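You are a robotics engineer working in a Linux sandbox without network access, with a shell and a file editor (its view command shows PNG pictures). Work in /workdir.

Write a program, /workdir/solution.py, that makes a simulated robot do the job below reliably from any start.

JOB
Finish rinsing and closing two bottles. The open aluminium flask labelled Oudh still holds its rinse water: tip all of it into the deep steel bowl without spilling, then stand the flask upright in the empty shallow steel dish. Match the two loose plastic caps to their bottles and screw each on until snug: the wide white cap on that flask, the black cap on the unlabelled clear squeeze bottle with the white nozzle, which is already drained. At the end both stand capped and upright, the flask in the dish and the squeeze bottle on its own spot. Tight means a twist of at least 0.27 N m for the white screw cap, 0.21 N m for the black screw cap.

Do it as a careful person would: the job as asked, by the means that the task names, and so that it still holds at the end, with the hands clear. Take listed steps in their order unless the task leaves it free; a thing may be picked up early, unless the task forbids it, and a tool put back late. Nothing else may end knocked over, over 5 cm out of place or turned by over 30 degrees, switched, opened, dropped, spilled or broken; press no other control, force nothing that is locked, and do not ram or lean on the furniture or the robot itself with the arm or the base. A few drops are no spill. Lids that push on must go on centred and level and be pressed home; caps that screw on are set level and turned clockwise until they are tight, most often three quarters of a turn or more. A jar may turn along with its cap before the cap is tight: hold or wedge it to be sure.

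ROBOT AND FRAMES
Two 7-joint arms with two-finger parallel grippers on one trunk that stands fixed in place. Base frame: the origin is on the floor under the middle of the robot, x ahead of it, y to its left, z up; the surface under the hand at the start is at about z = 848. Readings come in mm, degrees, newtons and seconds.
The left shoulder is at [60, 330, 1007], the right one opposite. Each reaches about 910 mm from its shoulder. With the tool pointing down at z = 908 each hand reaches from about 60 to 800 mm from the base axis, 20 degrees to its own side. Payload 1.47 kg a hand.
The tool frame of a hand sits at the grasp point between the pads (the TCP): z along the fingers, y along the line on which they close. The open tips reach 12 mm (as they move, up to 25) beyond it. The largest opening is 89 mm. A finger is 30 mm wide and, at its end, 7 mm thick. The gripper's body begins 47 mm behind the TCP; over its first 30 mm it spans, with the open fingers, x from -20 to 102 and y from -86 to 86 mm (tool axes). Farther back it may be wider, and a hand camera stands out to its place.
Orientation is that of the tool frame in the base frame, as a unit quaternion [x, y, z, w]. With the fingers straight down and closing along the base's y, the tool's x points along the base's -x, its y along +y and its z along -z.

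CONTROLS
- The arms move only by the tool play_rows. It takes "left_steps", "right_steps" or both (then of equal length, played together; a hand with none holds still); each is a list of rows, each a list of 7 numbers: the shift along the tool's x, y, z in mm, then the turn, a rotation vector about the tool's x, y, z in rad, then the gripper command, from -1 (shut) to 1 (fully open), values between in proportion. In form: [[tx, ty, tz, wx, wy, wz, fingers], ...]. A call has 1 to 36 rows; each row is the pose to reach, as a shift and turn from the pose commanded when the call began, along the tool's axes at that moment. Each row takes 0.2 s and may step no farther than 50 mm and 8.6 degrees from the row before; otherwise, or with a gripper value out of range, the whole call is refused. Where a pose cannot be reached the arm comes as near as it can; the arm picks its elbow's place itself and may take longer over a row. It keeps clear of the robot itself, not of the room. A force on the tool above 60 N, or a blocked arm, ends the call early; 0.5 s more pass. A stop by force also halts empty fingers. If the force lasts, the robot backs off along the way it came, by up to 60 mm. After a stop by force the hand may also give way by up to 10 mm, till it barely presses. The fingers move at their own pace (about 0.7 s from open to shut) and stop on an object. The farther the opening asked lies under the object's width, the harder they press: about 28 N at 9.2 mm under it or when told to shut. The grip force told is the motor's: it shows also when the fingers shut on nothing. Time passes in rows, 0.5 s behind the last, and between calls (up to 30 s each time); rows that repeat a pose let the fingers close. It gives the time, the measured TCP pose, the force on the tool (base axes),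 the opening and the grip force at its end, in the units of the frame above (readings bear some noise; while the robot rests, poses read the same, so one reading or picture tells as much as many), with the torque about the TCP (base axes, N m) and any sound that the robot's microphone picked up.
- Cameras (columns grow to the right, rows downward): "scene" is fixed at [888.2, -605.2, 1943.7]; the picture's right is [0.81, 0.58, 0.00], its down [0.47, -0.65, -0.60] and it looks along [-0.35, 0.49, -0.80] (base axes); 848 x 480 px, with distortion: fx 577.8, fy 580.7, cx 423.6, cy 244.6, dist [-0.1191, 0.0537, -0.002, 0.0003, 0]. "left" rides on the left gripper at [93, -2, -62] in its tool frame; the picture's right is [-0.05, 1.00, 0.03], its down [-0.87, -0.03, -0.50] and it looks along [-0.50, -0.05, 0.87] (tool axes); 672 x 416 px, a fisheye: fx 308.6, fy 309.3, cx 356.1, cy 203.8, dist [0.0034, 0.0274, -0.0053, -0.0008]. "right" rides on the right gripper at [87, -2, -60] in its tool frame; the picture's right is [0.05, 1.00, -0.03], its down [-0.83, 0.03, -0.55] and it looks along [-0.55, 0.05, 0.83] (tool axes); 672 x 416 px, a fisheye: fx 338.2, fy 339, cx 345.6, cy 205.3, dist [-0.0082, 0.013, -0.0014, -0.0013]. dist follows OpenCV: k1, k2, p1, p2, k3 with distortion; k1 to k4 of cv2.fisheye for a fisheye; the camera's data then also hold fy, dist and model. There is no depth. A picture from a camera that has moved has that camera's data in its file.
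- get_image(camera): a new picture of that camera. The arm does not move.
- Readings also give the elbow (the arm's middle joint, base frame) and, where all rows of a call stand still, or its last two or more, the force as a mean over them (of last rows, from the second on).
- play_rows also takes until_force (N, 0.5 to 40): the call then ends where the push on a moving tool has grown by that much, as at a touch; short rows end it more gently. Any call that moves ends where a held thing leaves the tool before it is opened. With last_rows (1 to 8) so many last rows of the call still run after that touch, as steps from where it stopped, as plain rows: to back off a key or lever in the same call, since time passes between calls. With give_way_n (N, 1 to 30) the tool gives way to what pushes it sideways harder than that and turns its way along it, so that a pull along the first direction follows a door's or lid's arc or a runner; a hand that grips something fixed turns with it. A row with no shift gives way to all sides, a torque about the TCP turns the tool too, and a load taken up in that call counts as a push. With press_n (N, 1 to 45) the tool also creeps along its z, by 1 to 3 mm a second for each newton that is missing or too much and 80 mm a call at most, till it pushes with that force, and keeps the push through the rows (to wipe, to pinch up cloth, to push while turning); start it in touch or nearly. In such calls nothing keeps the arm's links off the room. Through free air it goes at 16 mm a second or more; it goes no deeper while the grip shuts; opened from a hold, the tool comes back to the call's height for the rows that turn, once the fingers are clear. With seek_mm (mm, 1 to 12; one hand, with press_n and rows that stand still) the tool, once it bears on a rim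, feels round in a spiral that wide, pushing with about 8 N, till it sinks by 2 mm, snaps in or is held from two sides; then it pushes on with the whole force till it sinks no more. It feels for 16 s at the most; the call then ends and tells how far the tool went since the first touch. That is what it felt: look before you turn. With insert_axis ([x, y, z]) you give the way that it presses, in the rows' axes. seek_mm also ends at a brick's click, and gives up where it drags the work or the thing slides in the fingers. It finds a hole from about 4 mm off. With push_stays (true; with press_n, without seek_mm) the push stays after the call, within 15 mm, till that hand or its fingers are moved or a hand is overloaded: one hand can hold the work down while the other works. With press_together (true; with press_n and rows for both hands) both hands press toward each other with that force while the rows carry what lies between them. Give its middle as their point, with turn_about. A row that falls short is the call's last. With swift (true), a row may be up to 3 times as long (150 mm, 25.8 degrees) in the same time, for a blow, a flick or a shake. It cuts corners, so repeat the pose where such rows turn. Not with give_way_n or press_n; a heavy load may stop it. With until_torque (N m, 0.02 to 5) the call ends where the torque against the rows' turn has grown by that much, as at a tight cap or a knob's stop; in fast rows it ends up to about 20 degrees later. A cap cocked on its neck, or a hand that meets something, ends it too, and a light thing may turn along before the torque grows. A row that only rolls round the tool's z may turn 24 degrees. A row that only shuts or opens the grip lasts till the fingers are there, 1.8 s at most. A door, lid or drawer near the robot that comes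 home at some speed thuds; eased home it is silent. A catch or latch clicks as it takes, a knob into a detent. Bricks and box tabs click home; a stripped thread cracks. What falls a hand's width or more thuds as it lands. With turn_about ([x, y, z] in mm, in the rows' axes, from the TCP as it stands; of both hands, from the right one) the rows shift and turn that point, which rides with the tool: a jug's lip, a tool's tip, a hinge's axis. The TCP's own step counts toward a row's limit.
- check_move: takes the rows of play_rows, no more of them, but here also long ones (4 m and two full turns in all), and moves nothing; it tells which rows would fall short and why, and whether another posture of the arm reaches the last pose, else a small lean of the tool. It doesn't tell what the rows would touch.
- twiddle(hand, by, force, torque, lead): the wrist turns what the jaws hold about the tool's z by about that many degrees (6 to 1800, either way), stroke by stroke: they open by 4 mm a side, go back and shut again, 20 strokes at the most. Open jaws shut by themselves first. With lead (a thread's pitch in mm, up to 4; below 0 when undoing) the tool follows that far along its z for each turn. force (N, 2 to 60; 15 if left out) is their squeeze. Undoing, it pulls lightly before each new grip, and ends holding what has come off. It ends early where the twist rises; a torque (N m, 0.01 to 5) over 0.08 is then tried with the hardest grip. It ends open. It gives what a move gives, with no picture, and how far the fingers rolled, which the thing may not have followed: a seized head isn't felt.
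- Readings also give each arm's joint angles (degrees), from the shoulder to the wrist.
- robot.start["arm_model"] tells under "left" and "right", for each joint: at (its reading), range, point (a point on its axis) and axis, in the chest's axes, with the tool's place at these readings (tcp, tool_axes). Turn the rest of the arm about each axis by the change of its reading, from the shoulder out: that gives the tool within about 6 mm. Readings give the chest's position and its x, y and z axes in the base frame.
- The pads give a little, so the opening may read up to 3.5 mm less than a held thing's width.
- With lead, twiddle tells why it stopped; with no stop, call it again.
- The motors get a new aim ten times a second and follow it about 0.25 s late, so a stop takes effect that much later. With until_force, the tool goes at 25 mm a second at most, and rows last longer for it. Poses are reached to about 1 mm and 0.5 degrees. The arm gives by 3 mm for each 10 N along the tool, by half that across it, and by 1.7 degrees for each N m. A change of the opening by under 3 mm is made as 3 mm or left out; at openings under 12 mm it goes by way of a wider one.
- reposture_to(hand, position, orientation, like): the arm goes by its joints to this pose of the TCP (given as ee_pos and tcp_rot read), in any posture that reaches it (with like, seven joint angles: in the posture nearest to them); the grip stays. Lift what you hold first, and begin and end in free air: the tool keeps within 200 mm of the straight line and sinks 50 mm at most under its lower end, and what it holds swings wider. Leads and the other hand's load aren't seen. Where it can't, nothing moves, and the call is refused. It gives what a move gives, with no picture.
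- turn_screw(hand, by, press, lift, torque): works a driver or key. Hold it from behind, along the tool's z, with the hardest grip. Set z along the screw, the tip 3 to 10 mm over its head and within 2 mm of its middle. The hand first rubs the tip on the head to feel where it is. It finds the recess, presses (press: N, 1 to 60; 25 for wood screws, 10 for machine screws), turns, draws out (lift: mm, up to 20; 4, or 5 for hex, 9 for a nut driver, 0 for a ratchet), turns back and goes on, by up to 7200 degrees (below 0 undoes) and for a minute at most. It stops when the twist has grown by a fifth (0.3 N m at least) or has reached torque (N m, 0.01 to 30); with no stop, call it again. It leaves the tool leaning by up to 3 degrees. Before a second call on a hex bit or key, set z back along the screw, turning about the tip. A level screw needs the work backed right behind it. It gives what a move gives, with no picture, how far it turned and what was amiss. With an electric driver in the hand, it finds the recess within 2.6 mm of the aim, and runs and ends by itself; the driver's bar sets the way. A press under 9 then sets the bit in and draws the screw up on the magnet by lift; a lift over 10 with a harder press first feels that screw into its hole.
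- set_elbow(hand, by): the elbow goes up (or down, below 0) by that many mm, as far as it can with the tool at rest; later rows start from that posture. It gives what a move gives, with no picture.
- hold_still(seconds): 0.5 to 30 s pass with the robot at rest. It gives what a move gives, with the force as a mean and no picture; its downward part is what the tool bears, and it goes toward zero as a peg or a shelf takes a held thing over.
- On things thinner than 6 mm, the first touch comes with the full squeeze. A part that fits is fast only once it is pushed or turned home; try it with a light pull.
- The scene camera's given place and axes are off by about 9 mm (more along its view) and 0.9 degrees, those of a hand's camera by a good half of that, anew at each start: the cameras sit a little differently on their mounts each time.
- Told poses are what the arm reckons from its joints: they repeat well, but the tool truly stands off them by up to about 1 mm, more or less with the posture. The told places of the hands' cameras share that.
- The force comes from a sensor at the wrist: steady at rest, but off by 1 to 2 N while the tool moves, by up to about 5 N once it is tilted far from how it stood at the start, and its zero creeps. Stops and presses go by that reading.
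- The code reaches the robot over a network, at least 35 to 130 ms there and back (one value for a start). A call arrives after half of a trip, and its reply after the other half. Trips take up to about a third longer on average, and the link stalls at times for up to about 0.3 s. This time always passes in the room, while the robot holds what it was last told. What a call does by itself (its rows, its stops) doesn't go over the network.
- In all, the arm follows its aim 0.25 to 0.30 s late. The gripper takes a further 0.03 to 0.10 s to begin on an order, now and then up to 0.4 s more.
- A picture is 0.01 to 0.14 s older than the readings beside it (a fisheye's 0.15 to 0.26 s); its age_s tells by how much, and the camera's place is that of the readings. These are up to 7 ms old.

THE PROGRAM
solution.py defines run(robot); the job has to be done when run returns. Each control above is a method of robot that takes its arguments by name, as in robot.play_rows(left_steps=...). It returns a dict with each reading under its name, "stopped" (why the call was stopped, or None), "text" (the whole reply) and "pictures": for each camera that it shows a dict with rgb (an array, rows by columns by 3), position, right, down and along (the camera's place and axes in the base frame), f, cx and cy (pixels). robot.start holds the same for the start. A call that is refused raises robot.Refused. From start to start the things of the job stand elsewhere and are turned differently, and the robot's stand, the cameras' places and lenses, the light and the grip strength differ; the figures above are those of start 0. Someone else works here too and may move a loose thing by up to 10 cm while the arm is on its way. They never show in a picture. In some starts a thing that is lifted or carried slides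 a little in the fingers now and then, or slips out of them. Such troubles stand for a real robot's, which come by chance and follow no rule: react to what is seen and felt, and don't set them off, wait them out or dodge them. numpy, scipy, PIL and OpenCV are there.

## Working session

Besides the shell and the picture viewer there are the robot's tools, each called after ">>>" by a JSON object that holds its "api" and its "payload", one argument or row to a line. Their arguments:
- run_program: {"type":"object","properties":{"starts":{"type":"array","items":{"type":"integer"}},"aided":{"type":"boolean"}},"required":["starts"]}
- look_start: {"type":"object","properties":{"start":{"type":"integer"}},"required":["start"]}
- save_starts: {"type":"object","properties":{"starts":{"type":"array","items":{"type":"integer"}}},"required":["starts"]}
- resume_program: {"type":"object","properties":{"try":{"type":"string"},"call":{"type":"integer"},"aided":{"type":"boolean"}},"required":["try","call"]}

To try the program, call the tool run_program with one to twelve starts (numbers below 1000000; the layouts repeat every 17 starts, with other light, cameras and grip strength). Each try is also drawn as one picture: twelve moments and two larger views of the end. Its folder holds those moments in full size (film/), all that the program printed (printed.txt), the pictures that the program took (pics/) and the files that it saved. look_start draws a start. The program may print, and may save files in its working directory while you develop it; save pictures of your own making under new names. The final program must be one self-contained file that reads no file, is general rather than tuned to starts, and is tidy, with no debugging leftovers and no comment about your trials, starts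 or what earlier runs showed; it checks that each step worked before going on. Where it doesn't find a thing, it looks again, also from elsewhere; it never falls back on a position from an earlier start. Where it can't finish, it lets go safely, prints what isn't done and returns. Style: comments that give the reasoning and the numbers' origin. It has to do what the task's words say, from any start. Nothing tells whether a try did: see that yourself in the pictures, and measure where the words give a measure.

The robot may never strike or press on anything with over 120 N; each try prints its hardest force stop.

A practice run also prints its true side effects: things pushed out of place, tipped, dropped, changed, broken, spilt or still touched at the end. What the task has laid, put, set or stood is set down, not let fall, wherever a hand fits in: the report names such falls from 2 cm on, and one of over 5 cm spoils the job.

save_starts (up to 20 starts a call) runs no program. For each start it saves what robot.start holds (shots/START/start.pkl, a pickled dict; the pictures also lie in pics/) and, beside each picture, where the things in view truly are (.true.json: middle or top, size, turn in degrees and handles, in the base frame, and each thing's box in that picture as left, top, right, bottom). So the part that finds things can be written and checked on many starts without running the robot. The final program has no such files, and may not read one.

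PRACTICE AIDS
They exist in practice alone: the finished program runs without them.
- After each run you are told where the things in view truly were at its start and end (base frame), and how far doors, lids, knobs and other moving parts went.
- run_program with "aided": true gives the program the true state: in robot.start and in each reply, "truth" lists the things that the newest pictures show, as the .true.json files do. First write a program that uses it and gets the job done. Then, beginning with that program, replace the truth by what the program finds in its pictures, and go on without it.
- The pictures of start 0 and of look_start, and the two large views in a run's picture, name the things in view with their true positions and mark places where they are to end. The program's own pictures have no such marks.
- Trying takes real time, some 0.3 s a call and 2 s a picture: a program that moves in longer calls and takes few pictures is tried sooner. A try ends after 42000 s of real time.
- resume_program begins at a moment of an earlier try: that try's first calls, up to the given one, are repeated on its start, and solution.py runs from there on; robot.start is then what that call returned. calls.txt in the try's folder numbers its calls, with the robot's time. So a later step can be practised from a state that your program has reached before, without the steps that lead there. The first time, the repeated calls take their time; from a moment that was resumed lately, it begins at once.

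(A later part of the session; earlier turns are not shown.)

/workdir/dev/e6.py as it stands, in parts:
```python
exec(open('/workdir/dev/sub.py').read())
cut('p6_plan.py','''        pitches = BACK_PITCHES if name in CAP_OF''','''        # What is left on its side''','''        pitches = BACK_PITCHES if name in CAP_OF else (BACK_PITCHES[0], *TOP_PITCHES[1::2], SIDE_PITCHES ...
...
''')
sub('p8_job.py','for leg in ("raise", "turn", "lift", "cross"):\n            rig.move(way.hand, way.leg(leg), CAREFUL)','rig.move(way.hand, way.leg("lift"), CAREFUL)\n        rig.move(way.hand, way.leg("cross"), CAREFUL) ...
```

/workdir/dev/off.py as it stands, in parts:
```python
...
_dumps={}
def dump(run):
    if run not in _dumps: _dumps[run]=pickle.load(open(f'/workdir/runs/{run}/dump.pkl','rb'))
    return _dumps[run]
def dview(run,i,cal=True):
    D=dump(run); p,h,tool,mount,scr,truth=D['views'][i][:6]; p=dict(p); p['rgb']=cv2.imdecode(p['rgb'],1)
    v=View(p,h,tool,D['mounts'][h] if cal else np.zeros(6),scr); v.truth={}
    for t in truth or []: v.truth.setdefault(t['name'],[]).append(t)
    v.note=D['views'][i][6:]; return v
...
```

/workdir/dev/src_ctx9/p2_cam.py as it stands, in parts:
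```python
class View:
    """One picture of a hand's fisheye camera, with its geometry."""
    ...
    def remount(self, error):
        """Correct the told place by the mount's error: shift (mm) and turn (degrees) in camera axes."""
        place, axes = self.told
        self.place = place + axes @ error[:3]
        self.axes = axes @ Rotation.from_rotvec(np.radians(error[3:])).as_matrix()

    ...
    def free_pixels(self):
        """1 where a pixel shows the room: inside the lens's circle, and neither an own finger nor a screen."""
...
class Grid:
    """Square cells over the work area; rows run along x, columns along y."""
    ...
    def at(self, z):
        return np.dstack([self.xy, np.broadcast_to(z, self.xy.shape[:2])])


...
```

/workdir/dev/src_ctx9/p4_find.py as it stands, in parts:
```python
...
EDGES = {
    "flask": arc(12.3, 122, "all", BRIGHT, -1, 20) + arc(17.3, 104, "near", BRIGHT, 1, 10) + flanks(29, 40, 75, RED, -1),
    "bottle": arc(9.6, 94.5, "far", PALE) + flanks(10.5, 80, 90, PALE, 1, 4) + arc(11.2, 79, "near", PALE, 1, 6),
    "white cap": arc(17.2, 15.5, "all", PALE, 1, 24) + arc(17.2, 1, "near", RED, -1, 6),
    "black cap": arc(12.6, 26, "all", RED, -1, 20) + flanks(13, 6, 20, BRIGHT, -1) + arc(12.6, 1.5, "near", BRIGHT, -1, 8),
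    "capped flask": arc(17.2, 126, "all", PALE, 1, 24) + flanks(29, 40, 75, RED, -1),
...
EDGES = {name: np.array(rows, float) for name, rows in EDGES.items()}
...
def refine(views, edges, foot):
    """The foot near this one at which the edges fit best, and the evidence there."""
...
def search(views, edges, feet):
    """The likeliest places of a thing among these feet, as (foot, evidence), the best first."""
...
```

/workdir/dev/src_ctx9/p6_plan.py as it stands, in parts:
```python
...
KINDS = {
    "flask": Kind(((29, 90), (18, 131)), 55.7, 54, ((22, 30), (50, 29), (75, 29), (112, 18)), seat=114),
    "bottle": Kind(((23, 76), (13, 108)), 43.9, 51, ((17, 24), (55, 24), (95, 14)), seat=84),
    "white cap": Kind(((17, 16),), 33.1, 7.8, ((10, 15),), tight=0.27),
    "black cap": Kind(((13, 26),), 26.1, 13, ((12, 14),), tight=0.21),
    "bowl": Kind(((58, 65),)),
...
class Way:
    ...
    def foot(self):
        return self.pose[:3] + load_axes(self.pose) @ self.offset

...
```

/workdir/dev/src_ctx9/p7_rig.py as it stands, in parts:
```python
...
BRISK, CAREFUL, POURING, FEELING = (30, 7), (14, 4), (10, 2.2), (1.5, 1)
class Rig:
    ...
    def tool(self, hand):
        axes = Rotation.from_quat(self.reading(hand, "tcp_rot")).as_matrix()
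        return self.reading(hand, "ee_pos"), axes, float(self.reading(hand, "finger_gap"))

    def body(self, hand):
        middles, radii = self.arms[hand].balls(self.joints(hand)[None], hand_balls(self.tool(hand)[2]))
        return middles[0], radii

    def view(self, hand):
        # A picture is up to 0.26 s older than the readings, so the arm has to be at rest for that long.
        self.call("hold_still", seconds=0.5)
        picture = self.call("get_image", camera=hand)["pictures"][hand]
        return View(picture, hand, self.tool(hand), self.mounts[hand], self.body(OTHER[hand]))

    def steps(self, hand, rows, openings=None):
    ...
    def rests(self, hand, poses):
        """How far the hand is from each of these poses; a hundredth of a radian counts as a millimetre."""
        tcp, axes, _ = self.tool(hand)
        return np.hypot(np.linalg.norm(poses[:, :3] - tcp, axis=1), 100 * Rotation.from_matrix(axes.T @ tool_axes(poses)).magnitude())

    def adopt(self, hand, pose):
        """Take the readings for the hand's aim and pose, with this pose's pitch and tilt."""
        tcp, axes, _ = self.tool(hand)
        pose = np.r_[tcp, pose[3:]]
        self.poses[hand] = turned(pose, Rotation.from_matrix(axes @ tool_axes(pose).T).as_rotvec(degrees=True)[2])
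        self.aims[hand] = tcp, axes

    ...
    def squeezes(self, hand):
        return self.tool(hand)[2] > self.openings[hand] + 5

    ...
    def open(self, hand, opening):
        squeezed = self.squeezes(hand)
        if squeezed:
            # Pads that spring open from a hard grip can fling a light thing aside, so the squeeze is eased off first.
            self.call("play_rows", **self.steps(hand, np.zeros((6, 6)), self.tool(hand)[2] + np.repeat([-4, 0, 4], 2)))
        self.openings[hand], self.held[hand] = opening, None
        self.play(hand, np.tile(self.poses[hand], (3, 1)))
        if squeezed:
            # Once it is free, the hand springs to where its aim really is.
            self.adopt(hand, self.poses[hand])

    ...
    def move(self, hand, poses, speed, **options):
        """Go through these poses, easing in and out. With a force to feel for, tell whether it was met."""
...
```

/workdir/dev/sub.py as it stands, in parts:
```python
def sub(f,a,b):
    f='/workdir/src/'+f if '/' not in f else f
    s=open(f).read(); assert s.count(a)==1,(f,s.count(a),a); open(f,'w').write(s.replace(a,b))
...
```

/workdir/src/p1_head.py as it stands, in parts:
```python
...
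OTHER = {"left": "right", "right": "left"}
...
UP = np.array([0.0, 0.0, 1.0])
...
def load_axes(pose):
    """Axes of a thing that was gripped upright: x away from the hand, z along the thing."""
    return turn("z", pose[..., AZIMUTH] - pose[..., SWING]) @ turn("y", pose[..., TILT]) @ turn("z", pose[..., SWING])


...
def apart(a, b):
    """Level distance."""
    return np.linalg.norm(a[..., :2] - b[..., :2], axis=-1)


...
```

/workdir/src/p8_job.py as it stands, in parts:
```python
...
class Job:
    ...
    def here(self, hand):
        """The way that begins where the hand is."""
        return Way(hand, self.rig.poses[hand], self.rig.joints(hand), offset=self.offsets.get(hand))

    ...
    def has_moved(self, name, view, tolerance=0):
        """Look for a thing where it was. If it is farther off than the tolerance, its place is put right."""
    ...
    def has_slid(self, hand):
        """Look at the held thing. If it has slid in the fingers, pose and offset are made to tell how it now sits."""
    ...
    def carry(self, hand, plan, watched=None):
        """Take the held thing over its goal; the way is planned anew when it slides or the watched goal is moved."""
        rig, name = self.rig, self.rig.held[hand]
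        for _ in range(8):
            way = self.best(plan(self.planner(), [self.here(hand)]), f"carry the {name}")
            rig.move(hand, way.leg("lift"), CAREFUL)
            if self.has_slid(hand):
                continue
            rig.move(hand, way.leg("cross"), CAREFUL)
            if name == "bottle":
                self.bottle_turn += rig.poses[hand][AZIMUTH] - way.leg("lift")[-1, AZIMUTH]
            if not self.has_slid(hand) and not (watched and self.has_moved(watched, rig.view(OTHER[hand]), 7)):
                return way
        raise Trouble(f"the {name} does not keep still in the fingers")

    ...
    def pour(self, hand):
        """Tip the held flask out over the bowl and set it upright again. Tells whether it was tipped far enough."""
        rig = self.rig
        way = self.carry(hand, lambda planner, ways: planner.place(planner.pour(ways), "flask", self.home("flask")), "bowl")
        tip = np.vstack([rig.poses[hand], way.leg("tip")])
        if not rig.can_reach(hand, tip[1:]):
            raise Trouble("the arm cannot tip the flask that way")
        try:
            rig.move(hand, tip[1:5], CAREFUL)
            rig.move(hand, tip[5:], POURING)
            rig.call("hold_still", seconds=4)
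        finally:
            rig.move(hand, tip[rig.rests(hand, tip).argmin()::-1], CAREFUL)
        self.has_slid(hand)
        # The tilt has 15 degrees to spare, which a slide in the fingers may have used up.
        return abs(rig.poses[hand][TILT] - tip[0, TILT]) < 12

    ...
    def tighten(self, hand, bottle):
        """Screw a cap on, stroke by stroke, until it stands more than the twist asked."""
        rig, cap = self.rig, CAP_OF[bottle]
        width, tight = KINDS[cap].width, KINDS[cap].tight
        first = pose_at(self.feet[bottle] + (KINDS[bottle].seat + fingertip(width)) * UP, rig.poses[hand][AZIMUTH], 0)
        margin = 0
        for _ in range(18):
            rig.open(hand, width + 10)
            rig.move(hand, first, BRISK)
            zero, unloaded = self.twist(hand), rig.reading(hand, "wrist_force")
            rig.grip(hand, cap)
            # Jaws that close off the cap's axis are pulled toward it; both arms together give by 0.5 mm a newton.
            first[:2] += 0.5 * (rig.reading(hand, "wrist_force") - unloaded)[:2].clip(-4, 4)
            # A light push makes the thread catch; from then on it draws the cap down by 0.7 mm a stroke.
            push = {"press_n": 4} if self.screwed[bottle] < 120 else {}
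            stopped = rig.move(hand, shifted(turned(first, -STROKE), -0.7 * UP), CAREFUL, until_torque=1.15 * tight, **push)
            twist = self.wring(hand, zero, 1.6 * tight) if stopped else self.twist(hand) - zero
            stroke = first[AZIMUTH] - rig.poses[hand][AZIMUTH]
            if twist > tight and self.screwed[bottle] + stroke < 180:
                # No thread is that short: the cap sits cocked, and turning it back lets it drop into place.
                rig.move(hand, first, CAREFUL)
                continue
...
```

View /workdir/dev/m.png

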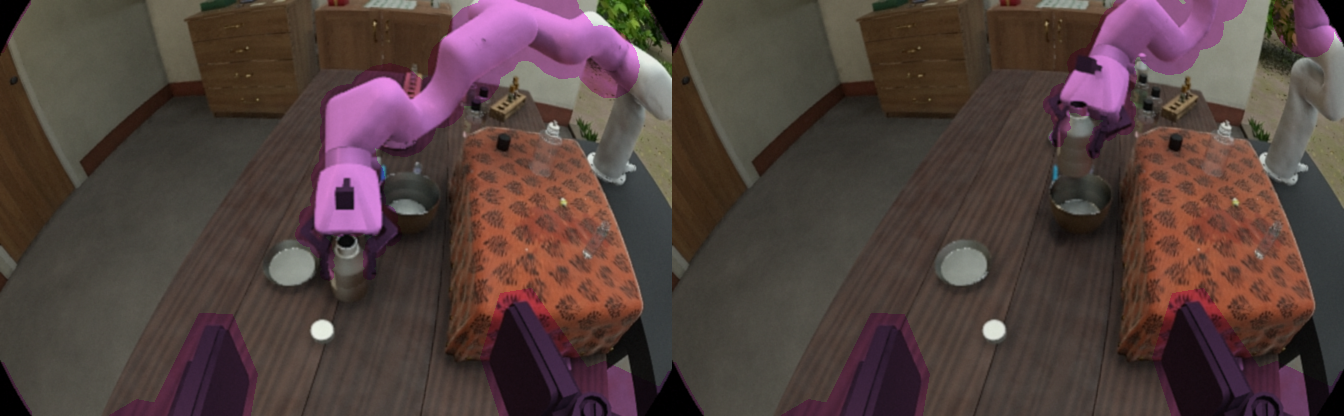

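```bash
cd /workdir && cat > dev/e13.py <<'E'
exec(open('/workdir/dev/off.py').read())
from multiprocessing import Pool
runs=sorted(os.path.basename(os.path.dirname(f)) for pat in ('02[7-9]*','04[89]*') for f in glob.glob(f'/workdir/runs/{pat}/dump.pkl'))
def one(run):
    D=dump(run); out=[]
    for i,V in enumerate(D['views']):
        n=V[6]; h=V[1]; o=OTHER[h]
        if 'pour' in n['where'] and n['held'][o]=='flask':
            v=dview(run,i); v.remount(V[3]); f0=n['feet']['bowl']; res=[]
            pose=n['poses'][o]; hs,rs=np.array(KINDS['flask'].balls).T
            mid=pose[:3]+(n['offsets'][o]+hs[:,None]*UP)@load_axes(pose).T; scr=v.screens
            for extra in (None,(mid,rs),(pose[None,:3],np.array([68.]))):
                if extra: v.screens=(np.vstack([scr[0],extra[0]]),np.r_[scr[1],extra[1]])
                v.valid=v.free_pixels(); v.__dict__.pop('channels',None)
                f,c=refine([v],EDGES['bowl'],f0)
                S=search([v],EDGES['bowl'],f0+Grid(3,(-120,-120),(121,121)).at(0).reshape(-1,3)); far=max([s for p,s in S if apart(p,f0)>15])
                res.append('%2.0f/%.2f far %.2f'%(apart(f,f0),c,far))
            out.append(f'{run} {i} '+' | '.join(res)); break
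    _dumps.clear(); return out
with Pool(4) as P:
    for o in P.map(one,runs): print(*o)
E
timeout 560 python dev/e13.py
```

```text
027_start27 61  4/0.68 far 0.22 |  4/0.68 far 0.21 |  5/0.45 far 0.17
027_start28 61  2/0.46 far 0.21 |  2/0.55 far 0.24 |  3/0.55 far 0.21
027_start29 61  3/0.36 far 0.20 |  3/0.41 far 0.20 |  3/0.41 far 0.17
027_start30 61  2/0.49 far 0.20 |  3/0.53 far 0.26 |  2/0.52 far 0.21
028_start101 22  1/0.55 far 0.20 |  1/0.63 far 0.24 |  1/0.65 far 0.20
028_start102 22  2/0.56 far 0.21 |  2/0.65 far 0.20 |  2/0.63 far 0.19
028_start103 22  6/0.37 far 0.17 |  6/0.44 far 0.17 |  6/0.46 far 0.22
028_start104 22  2/0.48 far 0.27 |  2/0.53 far 0.18 |  4/0.47 far 0.18
028_start105 22  2/0.54 far 0.25 |  2/0.63 far 0.25 |  2/0.60 far 0.25
028_start106 22  5/0.54 far 0.25 |  5/0.60 far 0.23 |  5/0.64 far 0.24
029_start106 22  4/0.52 far 0.25 |  5/0.58 far 0.21 |  5/0.64 far 0.22
029_start107 22  3/0.54 far 0.25 |  2/0.60 far 0.25 |  2/0.62 far 0.26
029_start108 22  2/0.33 far 0.29 |  2/0.35 far 0.26 |  2/0.36 far 0.28
029_start109 43  1/0.50 far 0.23 |  1/0.55 far 0.23 |  4/0.50 far 0.23
029_start110 23  1/0.44 far 0.21 |  1/0.53 far 0.23 |  1/0.55 far 0.19
029_start111 22  7/0.40 far 0.31 |  7/0.43 far 0.33 |  6/0.49 far 0.14
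048_start112 22  3/0.68 far 0.18 |  3/0.68 far 0.17 |  5/0.49 far 0.17
048_start113 22  1/0.52 far 0.18 |  1/0.61 far 0.19 |  1/0.62 far 0.19
048_start114 22  2/0.41 far 0.18 |  3/0.46 far 0.20 |  6/0.44 far 0.18
048_start115 22  3/0.45 far 0.28 |  4/0.47 far 0.21 |  4/0.48 far 0.19
048_start116 22  3/0.32 far 0.19 |  2/0.40 far 0.17 |  6/0.40 far 0.16
048_start117 22  1/0.46 far 0.18 |  2/0.53 far 0.19 |  2/0.54 far 0.22
049_start118 22  0/0.44 far 0.18 |  0/0.54 far 0.18 |  1/0.50 far 0.18
049_start119 22  3/0.46 far 0.17 |  3/0.51 far 0.16 |  3/0.50 far 0.18
049_start120 22  5/0.33 far 0.18 |  5/0.39 far 0.19 |  5/0.40 far 0.25
049_start121 22  1/0.71 far 0.19 |  1/0.71 far 0.19 |  1/0.71 far 0.19
049_start122 22  2/0.56 far 0.18 |  2/0.68 far 0.24 |  2/0.70 far 0.22
049_start123 22  4/0.46 far 0.24 |  4/0.51 far 0.21 |  4/0.55 far 0.22
049_start124 22  3/0.45 far 0.25 |  3/0.50 far 0.25 |  3/0.49 far 0.25
049_start125 22  7/0.39 far 0.25 |  7/0.44 far 0.24 |  7/0.49 far 0.24
```

```bash
cd /workdir && python - <<'E'
exec(open('dev/sub.py').read())
sub('p7_rig.py','''    def view(self, hand):
''','''    def view(self, hand, *screens):
        """A new picture, in which the other arm and these further sets of balls are masked out."""
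''')
sub('p7_rig.py','''        return View(picture, hand, self.tool(hand), self.mounts[hand], self.body(OTHER[hand]))
''','''        screens = [np.concatenate(parts) for parts in zip(self.body(OTHER[hand]), *screens)]
        return View(picture, hand, self.tool(hand), self.mounts[hand], screens)
''')
sub('p8_job.py','''            if not self.has_slid(hand) and not (watched and self.has_moved(watched, rig.view(OTHER[hand]), 7)):
''','''            if self.has_slid(hand):
                continue
            heights, radii = np.array(KINDS[name].balls).T
            load = self.here(hand).foot() + heights[:, None] * UP, radii
            if not (watched and self.has_moved(watched, rig.view(OTHER[hand], load), 7)):
''')
sub('p8_job.py','''        # The tilt has 15 degrees to spare, which a slide in the fingers may have used up.
''','''        # The water weighs too little for the wrist to feel it gone, so the tilt is checked instead: it has
        # 15 degrees to spare, which a slide in the fingers may have used up.
''')
E
dev/build.sh
```

```text
1857 solution.py
```

>>> {"api": "run_program", "payload": {
  "starts": [126,127,128,129,130,131,132,133]
}}

```text
start 126: the program ran to its end; ended at 732 s after 326 calls; force stops 0; side effects: none; picture: runs/050_start126/film.png
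truly, at the start (base frame, mm): aluminium flask middle [523.0, -148.0, 780.0], turned -92.0 degrees; steel wash bowl middle [557.0, 22.0, 751.0], turned -60.0 degrees; steel drip dish middle [414.0, -124.0, 727.0], turned -92.0 degrees; plain plastic bottle middle [840.0, 61.0, 894.0], turned -92.0 degrees; felt pen middle [537.0, 143.0, 722.0], turned 6.0 degrees
truly, at the end (base frame, mm): aluminium flask middle [413.0, -124.0, 784.0], turned -93.0 degrees; steel wash bowl middle [557.0, 22.0, 751.0], turned -60.0 degrees; steel drip dish middle [414.0, -124.0, 727.0], turned -92.0 degrees; plain plastic bottle middle [840.0, 60.0, 894.0], turned -94.0 degrees; white screw cap middle [413.0, -124.0, 841.0], turned 27.0 degrees; tester card middle [310.0, -511.0, 718.0], turned -92.0 degrees
truly, parts that move: syringe plunger slides from 0 (shut) to 58 (open) mm: -0 at the start, -0 to -0 on the way, -0 at the end; atomiser button slides from 0 (shut) to 6 (open) mm: -0 at the start, -0 to -0 on the way, -0 at the end; oil pump slides from 0 (shut) to 13 (open) mm: -0 at the start, -0 to -0 on the way, -0 at the end; kitchen scale tare button slides from 0 (shut) to 2 (open) mm: -0 at the start, -0 to -0 on the way, -0 at the end
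The white cap is tight: 0.46 N m after 272 degrees.
The black cap is tight: 0.36 N m after 450 degrees.
Done: the flask is emptied, and both bottles stand capped in their places.
robot 732 s, cpu 117 s, 484 MB

start 127: the program ran to its end; ended at 743 s after 334 calls; force stops 0; side effects: none; picture: runs/050_start127/film.png
truly, at the start (base frame, mm): aluminium flask middle [546.0, -170.0, 767.0], turned -91.0 degrees; steel wash bowl middle [599.0, -38.0, 739.0], turned -8.0 degrees; steel drip dish middle [436.0, -147.0, 715.0], turned -91.0 degrees; plain plastic bottle middle [861.0, 43.0, 882.0], turned -91.0 degrees; white screw cap middle [524.0, -259.0, 714.0], turned -91.0 degrees
truly, at the end (base frame, mm): aluminium flask middle [438.0, -145.0, 771.0], turned -63.0 degrees; steel wash bowl middle [599.0, -38.0, 739.0], turned -8.0 degrees; steel drip dish middle [439.0, -147.0, 715.0], turned -91.0 degrees; plain plastic bottle middle [863.0, 43.0, 882.0], turned -90.0 degrees; white screw cap middle [438.0, -145.0, 828.0], turned -33.0 degrees
truly, parts that move: syringe plunger slides from 0 (shut) to 58 (open) mm: -0 at the start, -0 to -0 on the way, -0 at the end; atomiser button slides from 0 (shut) to 6 (open) mm: -0 at the start, -0 to -0 on the way, -0 at the end; oil pump slides from 0 (shut) to 13 (open) mm: -0 at the start, -0 to -0 on the way, -0 at the end; kitchen scale tare button slides from 0 (shut) to 2 (open) mm: -0 at the start, -0 to -0 on the way, -0 at the end
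The white cap is tight: 0.46 N m after 273 degrees.
The black cap is tight: 0.36 N m after 468 degrees.
Done: the flask is emptied, and both bottles stand capped in their places.
robot 743 s, cpu 115 s, 456 MB

start 128: the program ran to its end; ended at 711 s after 328 calls; force stops 0; side effects: none; picture: runs/050_start128/film.png
truly, at the start (base frame, mm): aluminium flask middle [689.0, 60.0, 773.0], turned 92.0 degrees; steel wash bowl middle [633.0, -102.0, 744.0], turned -128.0 degrees; steel drip dish middle [799.0, 43.0, 720.0], turned 92.0 degrees; plain plastic bottle middle [385.0, -169.0, 887.0], turned 92.0 degrees; white nozzle middle [385.0, -169.0, 933.0], turned 92.0 degrees; roll-on bottle middle [330.0, 19.0, 874.0], turned 92.0 degrees; black screw cap middle [457.0, -217.0, 854.0], turned 92.0 degrees; roller plug middle [357.0, -79.0, 847.0], turned -42.0 degrees; oil pump middle [311.0, 434.0, 900.0], slid to -0.0 (shut 0.0, open 13.0)
truly, at the end (base frame, mm): aluminium flask middle [799.0, 43.0, 777.0], turned 91.0 degrees; steel wash bowl middle [633.0, -102.0, 744.0], turned -128.0 degrees; steel drip dish middle [800.0, 43.0, 720.0], turned 92.0 degrees; plain plastic bottle middle [385.0, -169.0, 887.0], turned 90.0 degrees; oil pump middle [311.0, 434.0, 900.0], slid to -0.0 (shut 0.0, open 13.0); black screw cap middle [385.0, -169.0, 935.0], turned 0.0 degrees; pump bottle middle [297.0, 434.0, 793.0], turned 92.0 degrees; atomiser button middle [494.0, 359.0, 809.0], slid to -0.0 (shut 0.0, open 6.0); black screw cap middle [494.0, -456.0, 805.0], turned 95.0 degrees; glass stirring rod middle [364.0, 294.0, 771.0], turned 53.0 degrees; black screw cap middle [466.0, -547.0, 805.0], turned 93.0 degrees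; steel tumbler middle [355.0, 282.0, 746.0], turned 53.0 degrees; gift case lid middle [314.0, 586.0, 748.0], turned to -0.0 degrees (shut 0.0, open 105.0); roller plug middle [357.0, -79.0, 847.0], turned -42.0 degrees; rose water atomiser middle [494.0, 359.0, 754.0], turned 67.0 degrees; gold cap middle [333.0, -664.0, 786.0], turned 74.0 degrees
truly, parts that move: oil pump slides from 0 (shut) to 13 (open) mm: -0 at the start, -0 to -0 on the way, -0 at the end; atomiser button slides from 0 (shut) to 6 (open) mm: -0 at the start, -0 to -0 on the way, -0 at the end; kitchen scale tare button slides from 0 (shut) to 2 (open) mm: -0 at the start, -0 to -0 on the way, -0 at the end; gift case lid turns from 0 (shut) to 105 (open) degrees: -0 at the start, -0 to -0 on the way, -0 at the end; syringe plunger slides from 0 (shut) to 58 (open) mm: -0 at the start, -0 to -0 on the way, -0 at the end
The white cap is tight: 0.45 N m after 275 degrees.
The black cap is tight: 0.34 N m after 452 degrees.
Done: the flask is emptied, and both bottles stand capped in their places.
robot 711 s, cpu 103 s, 402 MB

start 129: the program ran to its end; ended at 737 s after 333 calls; force stops 0; side effects: none; picture: runs/050_start129/film.png
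truly, at the start (base frame, mm): aluminium flask middle [542.0, -99.0, 782.0], turned -90.0 degrees; steel wash bowl middle [634.0, 57.0, 754.0], turned 108.0 degrees; steel drip dish middle [432.0, -78.0, 730.0], turned -90.0 degrees; plain plastic bottle middle [853.0, 119.0, 897.0], turned -90.0 degrees
truly, at the end (base frame, mm): aluminium flask middle [431.0, -77.0, 786.0], turned -121.0 degrees; steel wash bowl middle [634.0, 57.0, 754.0], turned 108.0 degrees; steel drip dish middle [432.0, -78.0, 730.0], turned -90.0 degrees; plain plastic bottle middle [853.0, 118.0, 897.0], turned -92.0 degrees; tester card middle [340.0, -467.0, 721.0], turned -90.0 degrees
truly, parts that move: syringe plunger slides from 0 (shut) to 58 (open) mm: -0 at the start, -0 to -0 on the way, -0 at the end; atomiser button slides from 0 (shut) to 6 (open) mm: -0 at the start, -0 to -0 on the way, -0 at the end; oil pump slides from 0 (shut) to 13 (open) mm: -0 at the start, -0 to -0 on the way, -0 at the end; kitchen scale tare button slides from 0 (shut) to 2 (open) mm: -0 at the start, -0 to -0 on the way, -0 at the end
The white cap is tight: 0.45 N m after 273 degrees.
The black cap is tight: 0.40 N m after 452 degrees.
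Done: the flask is emptied, and both bottles stand capped in their places.
robot 737 s, cpu 127 s, 396 MB

start 130: the program ran to its end; ended at 1101 s after 517 calls; force stops 0; side effects: none; picture: runs/050_start130/film.png
truly, at the start (base frame, mm): aluminium flask middle [580.0, -101.0, 785.0], turned -83.0 degrees; steel wash bowl middle [622.0, 11.0, 756.0], turned 131.0 degrees; steel drip dish middle [468.0, -94.0, 732.0], turned -83.0 degrees; plain plastic bottle middle [861.0, 154.0, 899.0], turned -83.0 degrees
truly, at the end (base frame, mm): aluminium flask middle [465.0, -98.0, 789.0], turned -78.0 degrees; steel wash bowl middle [622.0, 11.0, 756.0], turned 131.0 degrees; steel drip dish middle [468.0, -94.0, 732.0], turned -83.0 degrees; plain plastic bottle middle [864.0, 151.0, 899.0], turned -90.0 degrees
truly, parts that move: syringe plunger slides from 0 (shut) to 58 (open) mm: -0 at the start, -0 to -0 on the way, -0 at the end; atomiser button slides from 0 (shut) to 6 (open) mm: -0 at the start, -0 to -0 on the way, -0 at the end; oil pump slides from 0 (shut) to 13 (open) mm: -0 at the start, -0 to -0 on the way, -0 at the end; kitchen scale tare button slides from 0 (shut) to 2 (open) mm: -0 at the start, -0 to -0 on the way, -0 at the end
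Trouble: the flask has slid far in the fingers.
The white cap is tight: 0.45 N m after 295 degrees.
Trouble: the right hand did not arrive: it fell short.
The black cap is tight: 0.39 N m after 576 degrees.
Done: the flask is emptied, and both bottles stand capped in their places.
robot 1101 s, cpu 217 s, 473 MB

start 131: the program ran to its end; ended at 680 s after 312 calls; force stops 0; side effects: none; picture: runs/050_start131/film.png
truly, at the start (base frame, mm): aluminium flask middle [719.0, 69.0, 776.0], turned 85.0 degrees; steel wash bowl middle [644.0, -56.0, 747.0], turned -176.0 degrees; steel drip dish middle [827.0, 40.0, 723.0], turned 85.0 degrees; plain plastic bottle middle [391.0, -122.0, 890.0], turned 85.0 degrees; white nozzle middle [391.0, -122.0, 936.0], turned 85.0 degrees; black screw cap middle [456.0, -179.0, 857.0], turned 85.0 degrees; roll-on bottle middle [358.0, 71.0, 877.0], turned 85.0 degrees; roller plug middle [374.0, -30.0, 850.0], turned -49.0 degrees; oil pump middle [388.0, 485.0, 903.0], slid to -0.0 (shut 0.0, open 13.0); black screw cap middle [465.0, -420.0, 808.0], turned 88.0 degrees
truly, at the end (base frame, mm): aluminium flask middle [825.0, 41.0, 780.0], turned 100.0 degrees; steel wash bowl middle [644.0, -56.0, 747.0], turned -176.0 degrees; steel drip dish middle [827.0, 40.0, 723.0], turned 85.0 degrees; plain plastic bottle middle [390.0, -122.0, 890.0], turned 85.0 degrees; oil pump middle [388.0, 485.0, 903.0], slid to -0.0 (shut 0.0, open 13.0); black screw cap middle [390.0, -122.0, 938.0], turned 10.0 degrees; black screw cap middle [465.0, -420.0, 808.0], turned 88.0 degrees; black screw cap middle [427.0, -507.0, 808.0], turned 87.0 degrees; pump bottle middle [374.0, 486.0, 796.0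], turned 85.0 degrees; glass stirring rod middle [398.0, 367.0, 774.0], turned 97.0 degrees; steel tumbler middle [400.0, 352.0, 749.0], turned 97.0 degrees; black screw cap middle [449.0, -600.0, 808.0], turned 85.0 degrees; gold cap middle [326.0, -624.0, 789.0], turned 93.0 degrees; roll-on bottle middle [358.0, 71.0, 877.0], turned 85.0 degrees; attar stock bottle middle [465.0, -420.0, 760.0], turned 88.0 degrees; attar stock bottle middle [427.0, -507.0, 760.0], turned 87.0 degrees
truly, parts that move: oil pump slides from 0 (shut) to 13 (open) mm: -0 at the start, -0 to -0 on the way, -0 at the end; atomiser button slides from 0 (shut) to 6 (open) mm: -0 at the start, -0 to -0 on the way, -0 at the end; gift case lid turns from 0 (shut) to 105 (open) degrees: -0 at the start, -0 to -0 on the way, -0 at the end; syringe plunger slides from 0 (shut) to 58 (open) mm: -0 at the start, -0 to -0 on the way, -0 at the end
The white cap is tight: 0.46 N m after 274 degrees.
The black cap is tight: 0.38 N m after 454 degrees.
Done: the flask is emptied, and both bottles stand capped in their places.
robot 680 s, cpu 121 s, 504 MB

start 132: the program ran to its end; ended at 735 s after 332 calls; force stops 0; side effects: none; picture: runs/050_start132/film.png
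truly, at the start (base frame, mm): aluminium flask middle [692.0, 82.0, 767.0], turned 87.0 degrees; steel wash bowl middle [584.0, -95.0, 738.0], turned 74.0 degrees; steel drip dish middle [801.0, 56.0, 714.0], turned 87.0 degrees; plain plastic bottle middle [370.0, -120.0, 881.0], turned 87.0 degrees; white nozzle middle [370.0, -120.0, 927.0], turned 87.0 degrees; roll-on bottle middle [331.0, 72.0, 868.0], turned 87.0 degrees; black screw cap middle [437.0, -174.0, 848.0], turned 87.0 degrees; roller plug middle [350.0, -29.0, 841.0], turned -47.0 degrees; oil pump middle [348.0, 487.0, 894.0], slid to -0.0 (shut 0.0, open 13.0)
truly, at the end (base frame, mm): aluminium flask middle [800.0, 55.0, 771.0], turned 89.0 degrees; steel wash bowl middle [584.0, -95.0, 738.0], turned 74.0 degrees; steel drip dish middle [801.0, 56.0, 714.0], turned 87.0 degrees; plain plastic bottle middle [372.0, -119.0, 881.0], turned 87.0 degrees; oil pump middle [348.0, 487.0, 894.0], slid to -0.0 (shut 0.0, open 13.0); black screw cap middle [372.0, -119.0, 929.0], turned 12.0 degrees; atomiser button middle [426.0, 402.0, 803.0], slid to -0.0 (shut 0.0, open 6.0); black screw cap middle [454.0, -416.0, 799.0], turned 90.0 degrees; black screw cap middle [419.0, -504.0, 799.0], turned 88.0 degrees; pump bottle middle [334.0, 487.0, 787.0], turned 87.0 degrees; glass stirring rod middle [310.0, 342.0, 765.0], turned 130.0 degrees; steel tumbler middle [319.0, 331.0, 740.0], turned 130.0 degrees; black screw cap middle [444.0, -595.0, 799.0], turned 87.0 degrees; rose water atomiser middle [426.0, 402.0, 748.0], turned 87.0 degrees; gold cap middle [282.0, -618.0, 780.0], turned 81.0 degrees; roll-on bottle middle [331.0, 72.0, 868.0], turned 87.0 degrees
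truly, parts that move: oil pump slides from 0 (shut) to 13 (open) mm: -0 at the start, -0 to -0 on the way, -0 at the end; atomiser button slides from 0 (shut) to 6 (open) mm: -0 at the start, -0 to -0 on the way, -0 at the end; kitchen scale tare button slides from 0 (shut) to 2 (open) mm: -0 at the start, -0 to -0 on the way, -0 at the end; gift case lid turns from 0 (shut) to 105 (open) degrees: -0 at the start, -0 to -0 on the way, -0 at the end; syringe plunger slides from 0 (shut) to 58 (open) mm: -0 at the start, -0 to -0 on the way, -0 at the end
The white cap is tight: 0.45 N m after 285 degrees.
The black cap is tight: 0.40 N m after 451 degrees.
Done: the flask is emptied, and both bottles stand capped in their places.
robot 735 s, cpu 129 s, 421 MB

start 133: the program ran to its end; ended at 728 s after 328 calls; force stops 0; side effects: none; picture: runs/050_start133/film.png
truly, at the start (base frame, mm): aluminium flask middle [691.0, 58.0, 780.0], turned 86.0 degrees; steel wash bowl middle [603.0, -54.0, 751.0], turned 15.0 degrees; steel drip dish middle [799.0, 30.0, 727.0], turned 86.0 degrees; plain plastic bottle middle [367.0, -140.0, 894.0], turned 86.0 degrees; white nozzle middle [367.0, -140.0, 940.0], turned 86.0 degrees; roll-on bottle middle [330.0, 53.0, 881.0], turned 86.0 degrees; black screw cap middle [433.0, -195.0, 861.0], turned 86.0 degrees; roller plug middle [348.0, -48.0, 854.0], turned -48.0 degrees
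truly, at the end (base frame, mm): aluminium flask middle [799.0, 32.0, 784.0], turned 88.0 degrees; steel wash bowl middle [603.0, -54.0, 751.0], turned 15.0 degrees; steel drip dish middle [799.0, 30.0, 727.0], turned 86.0 degrees; plain plastic bottle middle [367.0, -139.0, 894.0], turned 86.0 degrees; oil pump middle [353.0, 467.0, 907.0], slid to -0.0 (shut 0.0, open 13.0); black screw cap middle [367.0, -139.0, 942.0], turned 10.0 degrees; black screw cap middle [446.0, -436.0, 812.0], turned 89.0 degrees; pump bottle middle [339.0, 468.0, 800.0], turned 86.0 degrees; black screw cap middle [410.0, -524.0, 812.0], turned 88.0 degrees; glass stirring rod middle [292.0, 350.0, 778.0], turned 121.0 degrees; atomiser button middle [479.0, 357.0, 816.0], slid to -0.0 (shut 0.0, open 6.0); steel tumbler middle [300.0, 338.0, 753.0], turned 121.0 degrees; black screw cap middle [434.0, -616.0, 812.0], turned 86.0 degrees; attar stock bottle middle [446.0, -436.0, 764.0], turned 89.0 degrees; attar stock bottle middle [410.0, -524.0, 764.0], turned 88.0 degrees; rose water atomiser middle [479.0, 357.0, 761.0], turned 112.0 degrees
truly, parts that move: atomiser button slides from 0 (shut) to 6 (open) mm: -0 at the start, -0 to -0 on the way, -0 at the end; oil pump slides from 0 (shut) to 13 (open) mm: -0 at the start, -0 to -0 on the way, -0 at the end; gift case lid turns from 0 (shut) to 105 (open) degrees: -0 at the start, -0 to -0 on the way, -0 at the end; syringe plunger slides from 0 (shut) to 58 (open) mm: -0 at the start, -0 to -0 on the way, -0 at the end
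The white cap is tight: 0.50 N m after 274 degrees.
The black cap is tight: 0.37 N m after 455 degrees.
Done: the flask is emptied, and both bottles stand capped in their places.
robot 728 s, cpu 139 s, 496 MB
```

```bash
cd /workdir && f=runs/050_start130/log.txt; grep -B1 "has_slid True\|slid far" $f | grep slide | awk '{$1=$1};1' | paste -sd' '; n=$(grep -n "fell short" $f | head -1 | cut -d: -f1); sed -n "$((n-52)),$((n+14))p" $f | grep -v -E "view|has_slid|hold_s|put_aside|->" | sed 's/ q \[[^]]*\]//; s/stopped in row//' | cut -c1-200
```

```text
slide [-14.7 -0.4 13.6] 2.0 0.70 slide [-1.2 1. -3.5] -4.0 0.80 slide [-6.2 0. -5.6] -1.0 0.73
    322 t696 play_r r [451.2  78.  919.5] yaw -42.1 F [-0.3, -0.1, 0.1] T [0.04, -0.06, 0.01] g 25.6 28N   
        slide [-1.7  1.   1.2] -1.0 0.51
touch_down right [451.6  78.4 833.8 -41.9   0.    0.    0. ] 28
    325 t700 play_r r [450.7  77.6 861.6] yaw -41.9 F [-0.3, 0.0, 0.1] T [0.02, -0.06, 0.02] g 25.6 29N {'until_force': 5}  
    326 t704 play_r r [451.5  78.3 843.8] yaw -41.9 F [-0.5, -0.1, 0.6] T [0.02, -0.07, 0.02] g 25.6 28N {'until_force': 3}  16 (right hand): the force on the tool changed by as much as was asked; the
    327 t706 play_r r [451.7  78.8 843.7] yaw -41.9 F [-2.4, -1.8, 8.5] T [-0.1, 0.01, 0.01] g 25.6 28N {'press_n': 8}  
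    328 t720 play_r r [453.2  76.5 833.6] yaw -41.9 F [-0.3, -0.6, 0.6] T [0.06, -0.09, 0.02] g 25.6 28N {'press_n': 8, 'seek_mm': 4}  2 (right hand): it sank and bears again, or is held from two side
tighten right bottle
    329 t723 play_r r [453.3  76.6 833.6] yaw -41.9 F [-0.2, 0.1, 0.1] T [0.02, -0.05, 0.02] g 29.6 0N   
    330 t724 play_r r [453.3  76.6 833.6] yaw -41.9 F [-0.3, 0.1, 0.2] T [0.01, -0.07, 0.02] g 35.6 0N   
    331 t725 play_r r [454.1  75.8 833.6] yaw -41.9 F [-0.3, 0.1, 0.0] T [0.02, -0.05, 0.02] g 35.6 0N   
    333 t727 play_r r [454.   76.  833.7] yaw -41.9 F [0.1, 0.4, 0.3] T [0.03, -0.04, 0.02] g 25.6 28N   
    334 t733 play_r r [452.6  77.  832.9] yaw 238.3 F [-4.5, -1.9, 4.5] T [0.1, 0.1, 0.04] g 25.6 27N {'until_torque': 0.24149999999999996, 'press_n': 4}  
    336 t737 play_r r [451.4  76.4 832.7] yaw 238.3 F [-0.3, 0.3, 0.2] T [-0.02, -0.07, 0.02] g 29.6 0N   
    337 t738 play_r r [451.4  76.4 832.7] yaw 238.3 F [-0.4, 0.3, 0.1] T [-0.01, -0.07, 0.02] g 35.6 0N   
    338 t742 play_r r [456.2  76.4 831.4] yaw -41.9 F [-0.4, 0.3, 0.2] T [-0.01, -0.07, 0.03] g 35.6 0N   
    340 t744 play_r r [455.7  76.1 831.4] yaw -42.1 F [-2.2, -1.6, 0.6] T [-0.08, -0.02, 0.03] g 26.0 28N   
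    341 t749 play_r r [453.   76.5 830.7] yaw 238.0 F [-5.8, -1.6, 2.8] T [0.06, 0.17, 0.05] g 26.0 28N {'until_torque': 0.24149999999999996, 'press_n': 4}  
    343 t754 play_r r [451.6  76.4 831. ] yaw 238.2 F [-0.4, 0.1, 0.3] T [0.02, -0.09, 0.03] g 30.4 0N   
    344 t755 play_r r [451.6  76.4 831. ] yaw 238.2 F [-0.4, 0.1, 0.2] T [0.01, -0.08, 0.03] g 36.4 0N   
    345 t758 play_r r [456.3  74.3 831.5] yaw -42.3 F [-0.3, 0.3, 0.3] T [-0.01, -0.05, 0.02] g 36.4 0N   
    347 t761 play_r r [456.6  74.  831.6] yaw -42.5 F [-0.7, -0.2, 0.5] T [-0.03, 0.01, 0.03] g 26.0 28N   
    348 t766 play_r r [452.9  74.8 831.1] yaw 237.8 F [-7.3, -1.6, 2.6] T [-0.06, 0.16, 0.04] g 26.0 28N {'until_torque': 0.24149999999999996}  
    350 t771 play_r r [451.1  75.  831.1] yaw 237.7 F [-0.1, 0.4, 0.2] T [-0.02, -0.04, 0.02] g 30.4 0N   
    351 t772 play_r r [451.1  75.  831.1] yaw 237.7 F [-0.1, 0.4, 0.2] T [-0.03, -0.04, 0.02] g 36.4 0N   
    352 t776 play_r r [458.6  74.1 833.2] yaw -41.8 F [-0.3, 0.3, 0.3] T [-0.01, -0.06, 0.02] g 36.4 0N   
    354 t778 play_r r [458.1  73.8 833. ] yaw -41.9 F [-2.0, -1.4, 0.8] T [-0.06, 0.03, 0.03] g 26.0 28N   
    355 t783 play_r r [452.9  74.4 832.3] yaw 238.3 F [-8.2, -1.7, 2.6] T [-0.05, 0.17, 0.07] g 26.0 28N {'until_torque': 0.24149999999999996}  
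    357 t788 play_r r [450.8  74.5 832.4] yaw 238.4 F [0.0, 0.2, 0.1] T [0.0, -0.02, 0.02] g 30.4 0N   
    358 t789 play_r r [450.8  74.5 832.4] yaw 238.4 F [-0.1, 0.2, 0.1] T [0.01, -0.04, 0.02] g 36.4 0N   
    359 t792 play_r r [458.2  72.8 834. ] yaw -42.5 F [-0.3, 0.3, 0.2] T [-0.02, -0.06, 0.02] g 36.4 0N   
    361 t795 play_r r [458.1  72.5 834. ] yaw -42.5 F [-1.2, -0.7, 0.5] T [-0.04, -0.01, 0.03] g 26.0 28N   
    362 t800 play_r r [453.3  73.8 833.1] yaw 238.2 F [-9.5, -2.6, 3.8] T [-0.24, 0.14, 0.08] g 26.0 28N {'until_torque': 0.24149999999999996}  
    364 t805 play_r r [450.   73.1 833. ] yaw 238.1 F [-0.2, 0.2, 0.1] T [0.0, -0.05, 0.03] g 30.4 0N   
    365 t806 play_r r [450.   73.1 833. ] yaw 238.1 F [-0.2, 0.2, 0.2] T [0.0, -0.05, 0.03] g 36.4 0N   
    366 t810 play_r r [459.7  73.3 833.4] yaw -42.3 F [-0.3, 0.3, 0.2] T [-0.02, -0.06, 0.02] g 36.4 0N   
TROUBLE the right hand did not arrive: it fell short
clear_hands
unload right
    367 t811 play_r r [459.4  73.6 833.3] yaw -42.3 F [-0.4, 0.3, 0.3] T [-0.01, -0.07, 0.02] g 60.4 0N   
rise right
    368 t816 play_r r [ 458.6   73.8 1103. ] yaw -42.3 F [-0.2, 0.3, 0.3] T [-0.01, -0.05, 0.02] g 60.4 0N   
    369 t819 repost r [ 300.1 -400.4 1150. ] yaw -0.2 F [-0.2, 0.3, 0.1] T [-0.02, -0.04, 0.02] g 60.4 0N   
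    370 t820 play_r r [ 300.2 -400.3 1150. ] yaw -0.2 F [-0.3, 0.3, 0.2] T [-0.01, -0.06, 0.02] g 88.8 0N   
unload left
    371 t822 play_r l [451.2  86.1 775.7] yaw -84.1 F [0.4, 0.4, 0.1] T [-0.07, 0.02, -0.1] g 43.6 28N {'until_force': 3}  4 (left hand): the force on the tool changed by as much as was asked; the com
    372 t824 play_r l [451.2  86.1 775.7] yaw -84.1 F [0.2, 0.3, -0.4] T [-0.06, 0.01, -0.05] g 47.2 0N   
    373 t825 play_r l [451.2  86.1 775.7] yaw -84.1 F [0.2, 0.2, -0.4] T [-0.06, 0.01, -0.05] g 67.2 0N   
rise left
```

```bash
cd /workdir && cat > dev/side.py <<'E'
import re,glob,sys,numpy as np
for f in sorted(x for p in sys.argv[1:] for x in glob.glob(f'/workdir/runs/{p}/log.txt')):
    L=open(f).read().splitlines(); o=[]
    for k,l in enumerate(L):
        if l.startswith('tighten'): o.append('|')
        if 'until_torque' in l: o.append('%.0f'%np.hypot(*eval(re.search(r'F (\[.*?\])',l).group(1))[:2]))
    print(f.split('/')[3],*o)
E
python dev/side.py '02[89]*' '050*'
```

```text
028_start101 | 2 3 3 1 1 | 4 4 3 4 4 1
028_start102 | 3 3 4 2 | 2 2 3 2 2 1
028_start103 | 2 2 4 1 0 | 2 2 0 1 1 1 1 1
028_start104 | 2 1 3 2 | 2 2 3 3 3 1
028_start105 | 1 2 2 1 | 3 3 4 3 3 1
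028_start106 | 1 2 2 1 | 4 5 5 5 4 4 5 5 5 4 4 4 4 1
029_start106 | 4 1 1 1 | 3 3 1 2 1 1
029_start107 | 2 3 2 1 | 1 2 1 0 0 2
029_start108 | 2 0 1 1
029_start109 | 1 1 4 1 |
029_start110 | 1 2 0 0 | 2 2 2 2 1 1
029_start111 | 1 1 1 0 | 2 1 0 1 0 0
050_start126 | 1 1 3 0 | 3 5 4 3 2 1
050_start127 | 3 4 5 1 | 5 6 5 7 6 1
050_start128 | 3 2 3 1 0 | 1 2 0 0 1 1
050_start129 | 2 2 2 0 | 3 7 5 5 5 1
050_start130 | 2 6 7 2 | 5 6 7 8 10 | 0 0 1
050_start131 | 2 3 2 0 | 2 4 4 2 3 1
050_start132 | 2 2 2 1 1 | 4 5 7 7 7 2
050_start133 | 1 2 2 0 | 1 3 3 1 1 1 0
```

```bash
cd /workdir && python - <<'E'
exec(open('dev/sub.py').read())
sub('p7_rig.py','''        squeezed = self.squeezes(hand)
        if squeezed:
            # Pads''','''        if self.squeezes(hand):
            # Pads''')
sub('p7_rig.py','''        if squeezed:
            # Once it is free, the hand springs to where its aim really is.
            self.adopt(hand, self.poses[hand])
''','')
sub('p8_job.py','''            rig.move(hand, first, BRISK)
''','''            rig.move(hand, first, BRISK)
            if rig.rests(hand, first[None])[0] > 2.5:
                # Free fingers arrive within a millimetre or so, unless the seeking has shifted the hand's aim.
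                rig.adopt(hand, first)
                rig.move(hand, first, BRISK)
''')
E
dev/build.sh
```

```text
1857 solution.py
```

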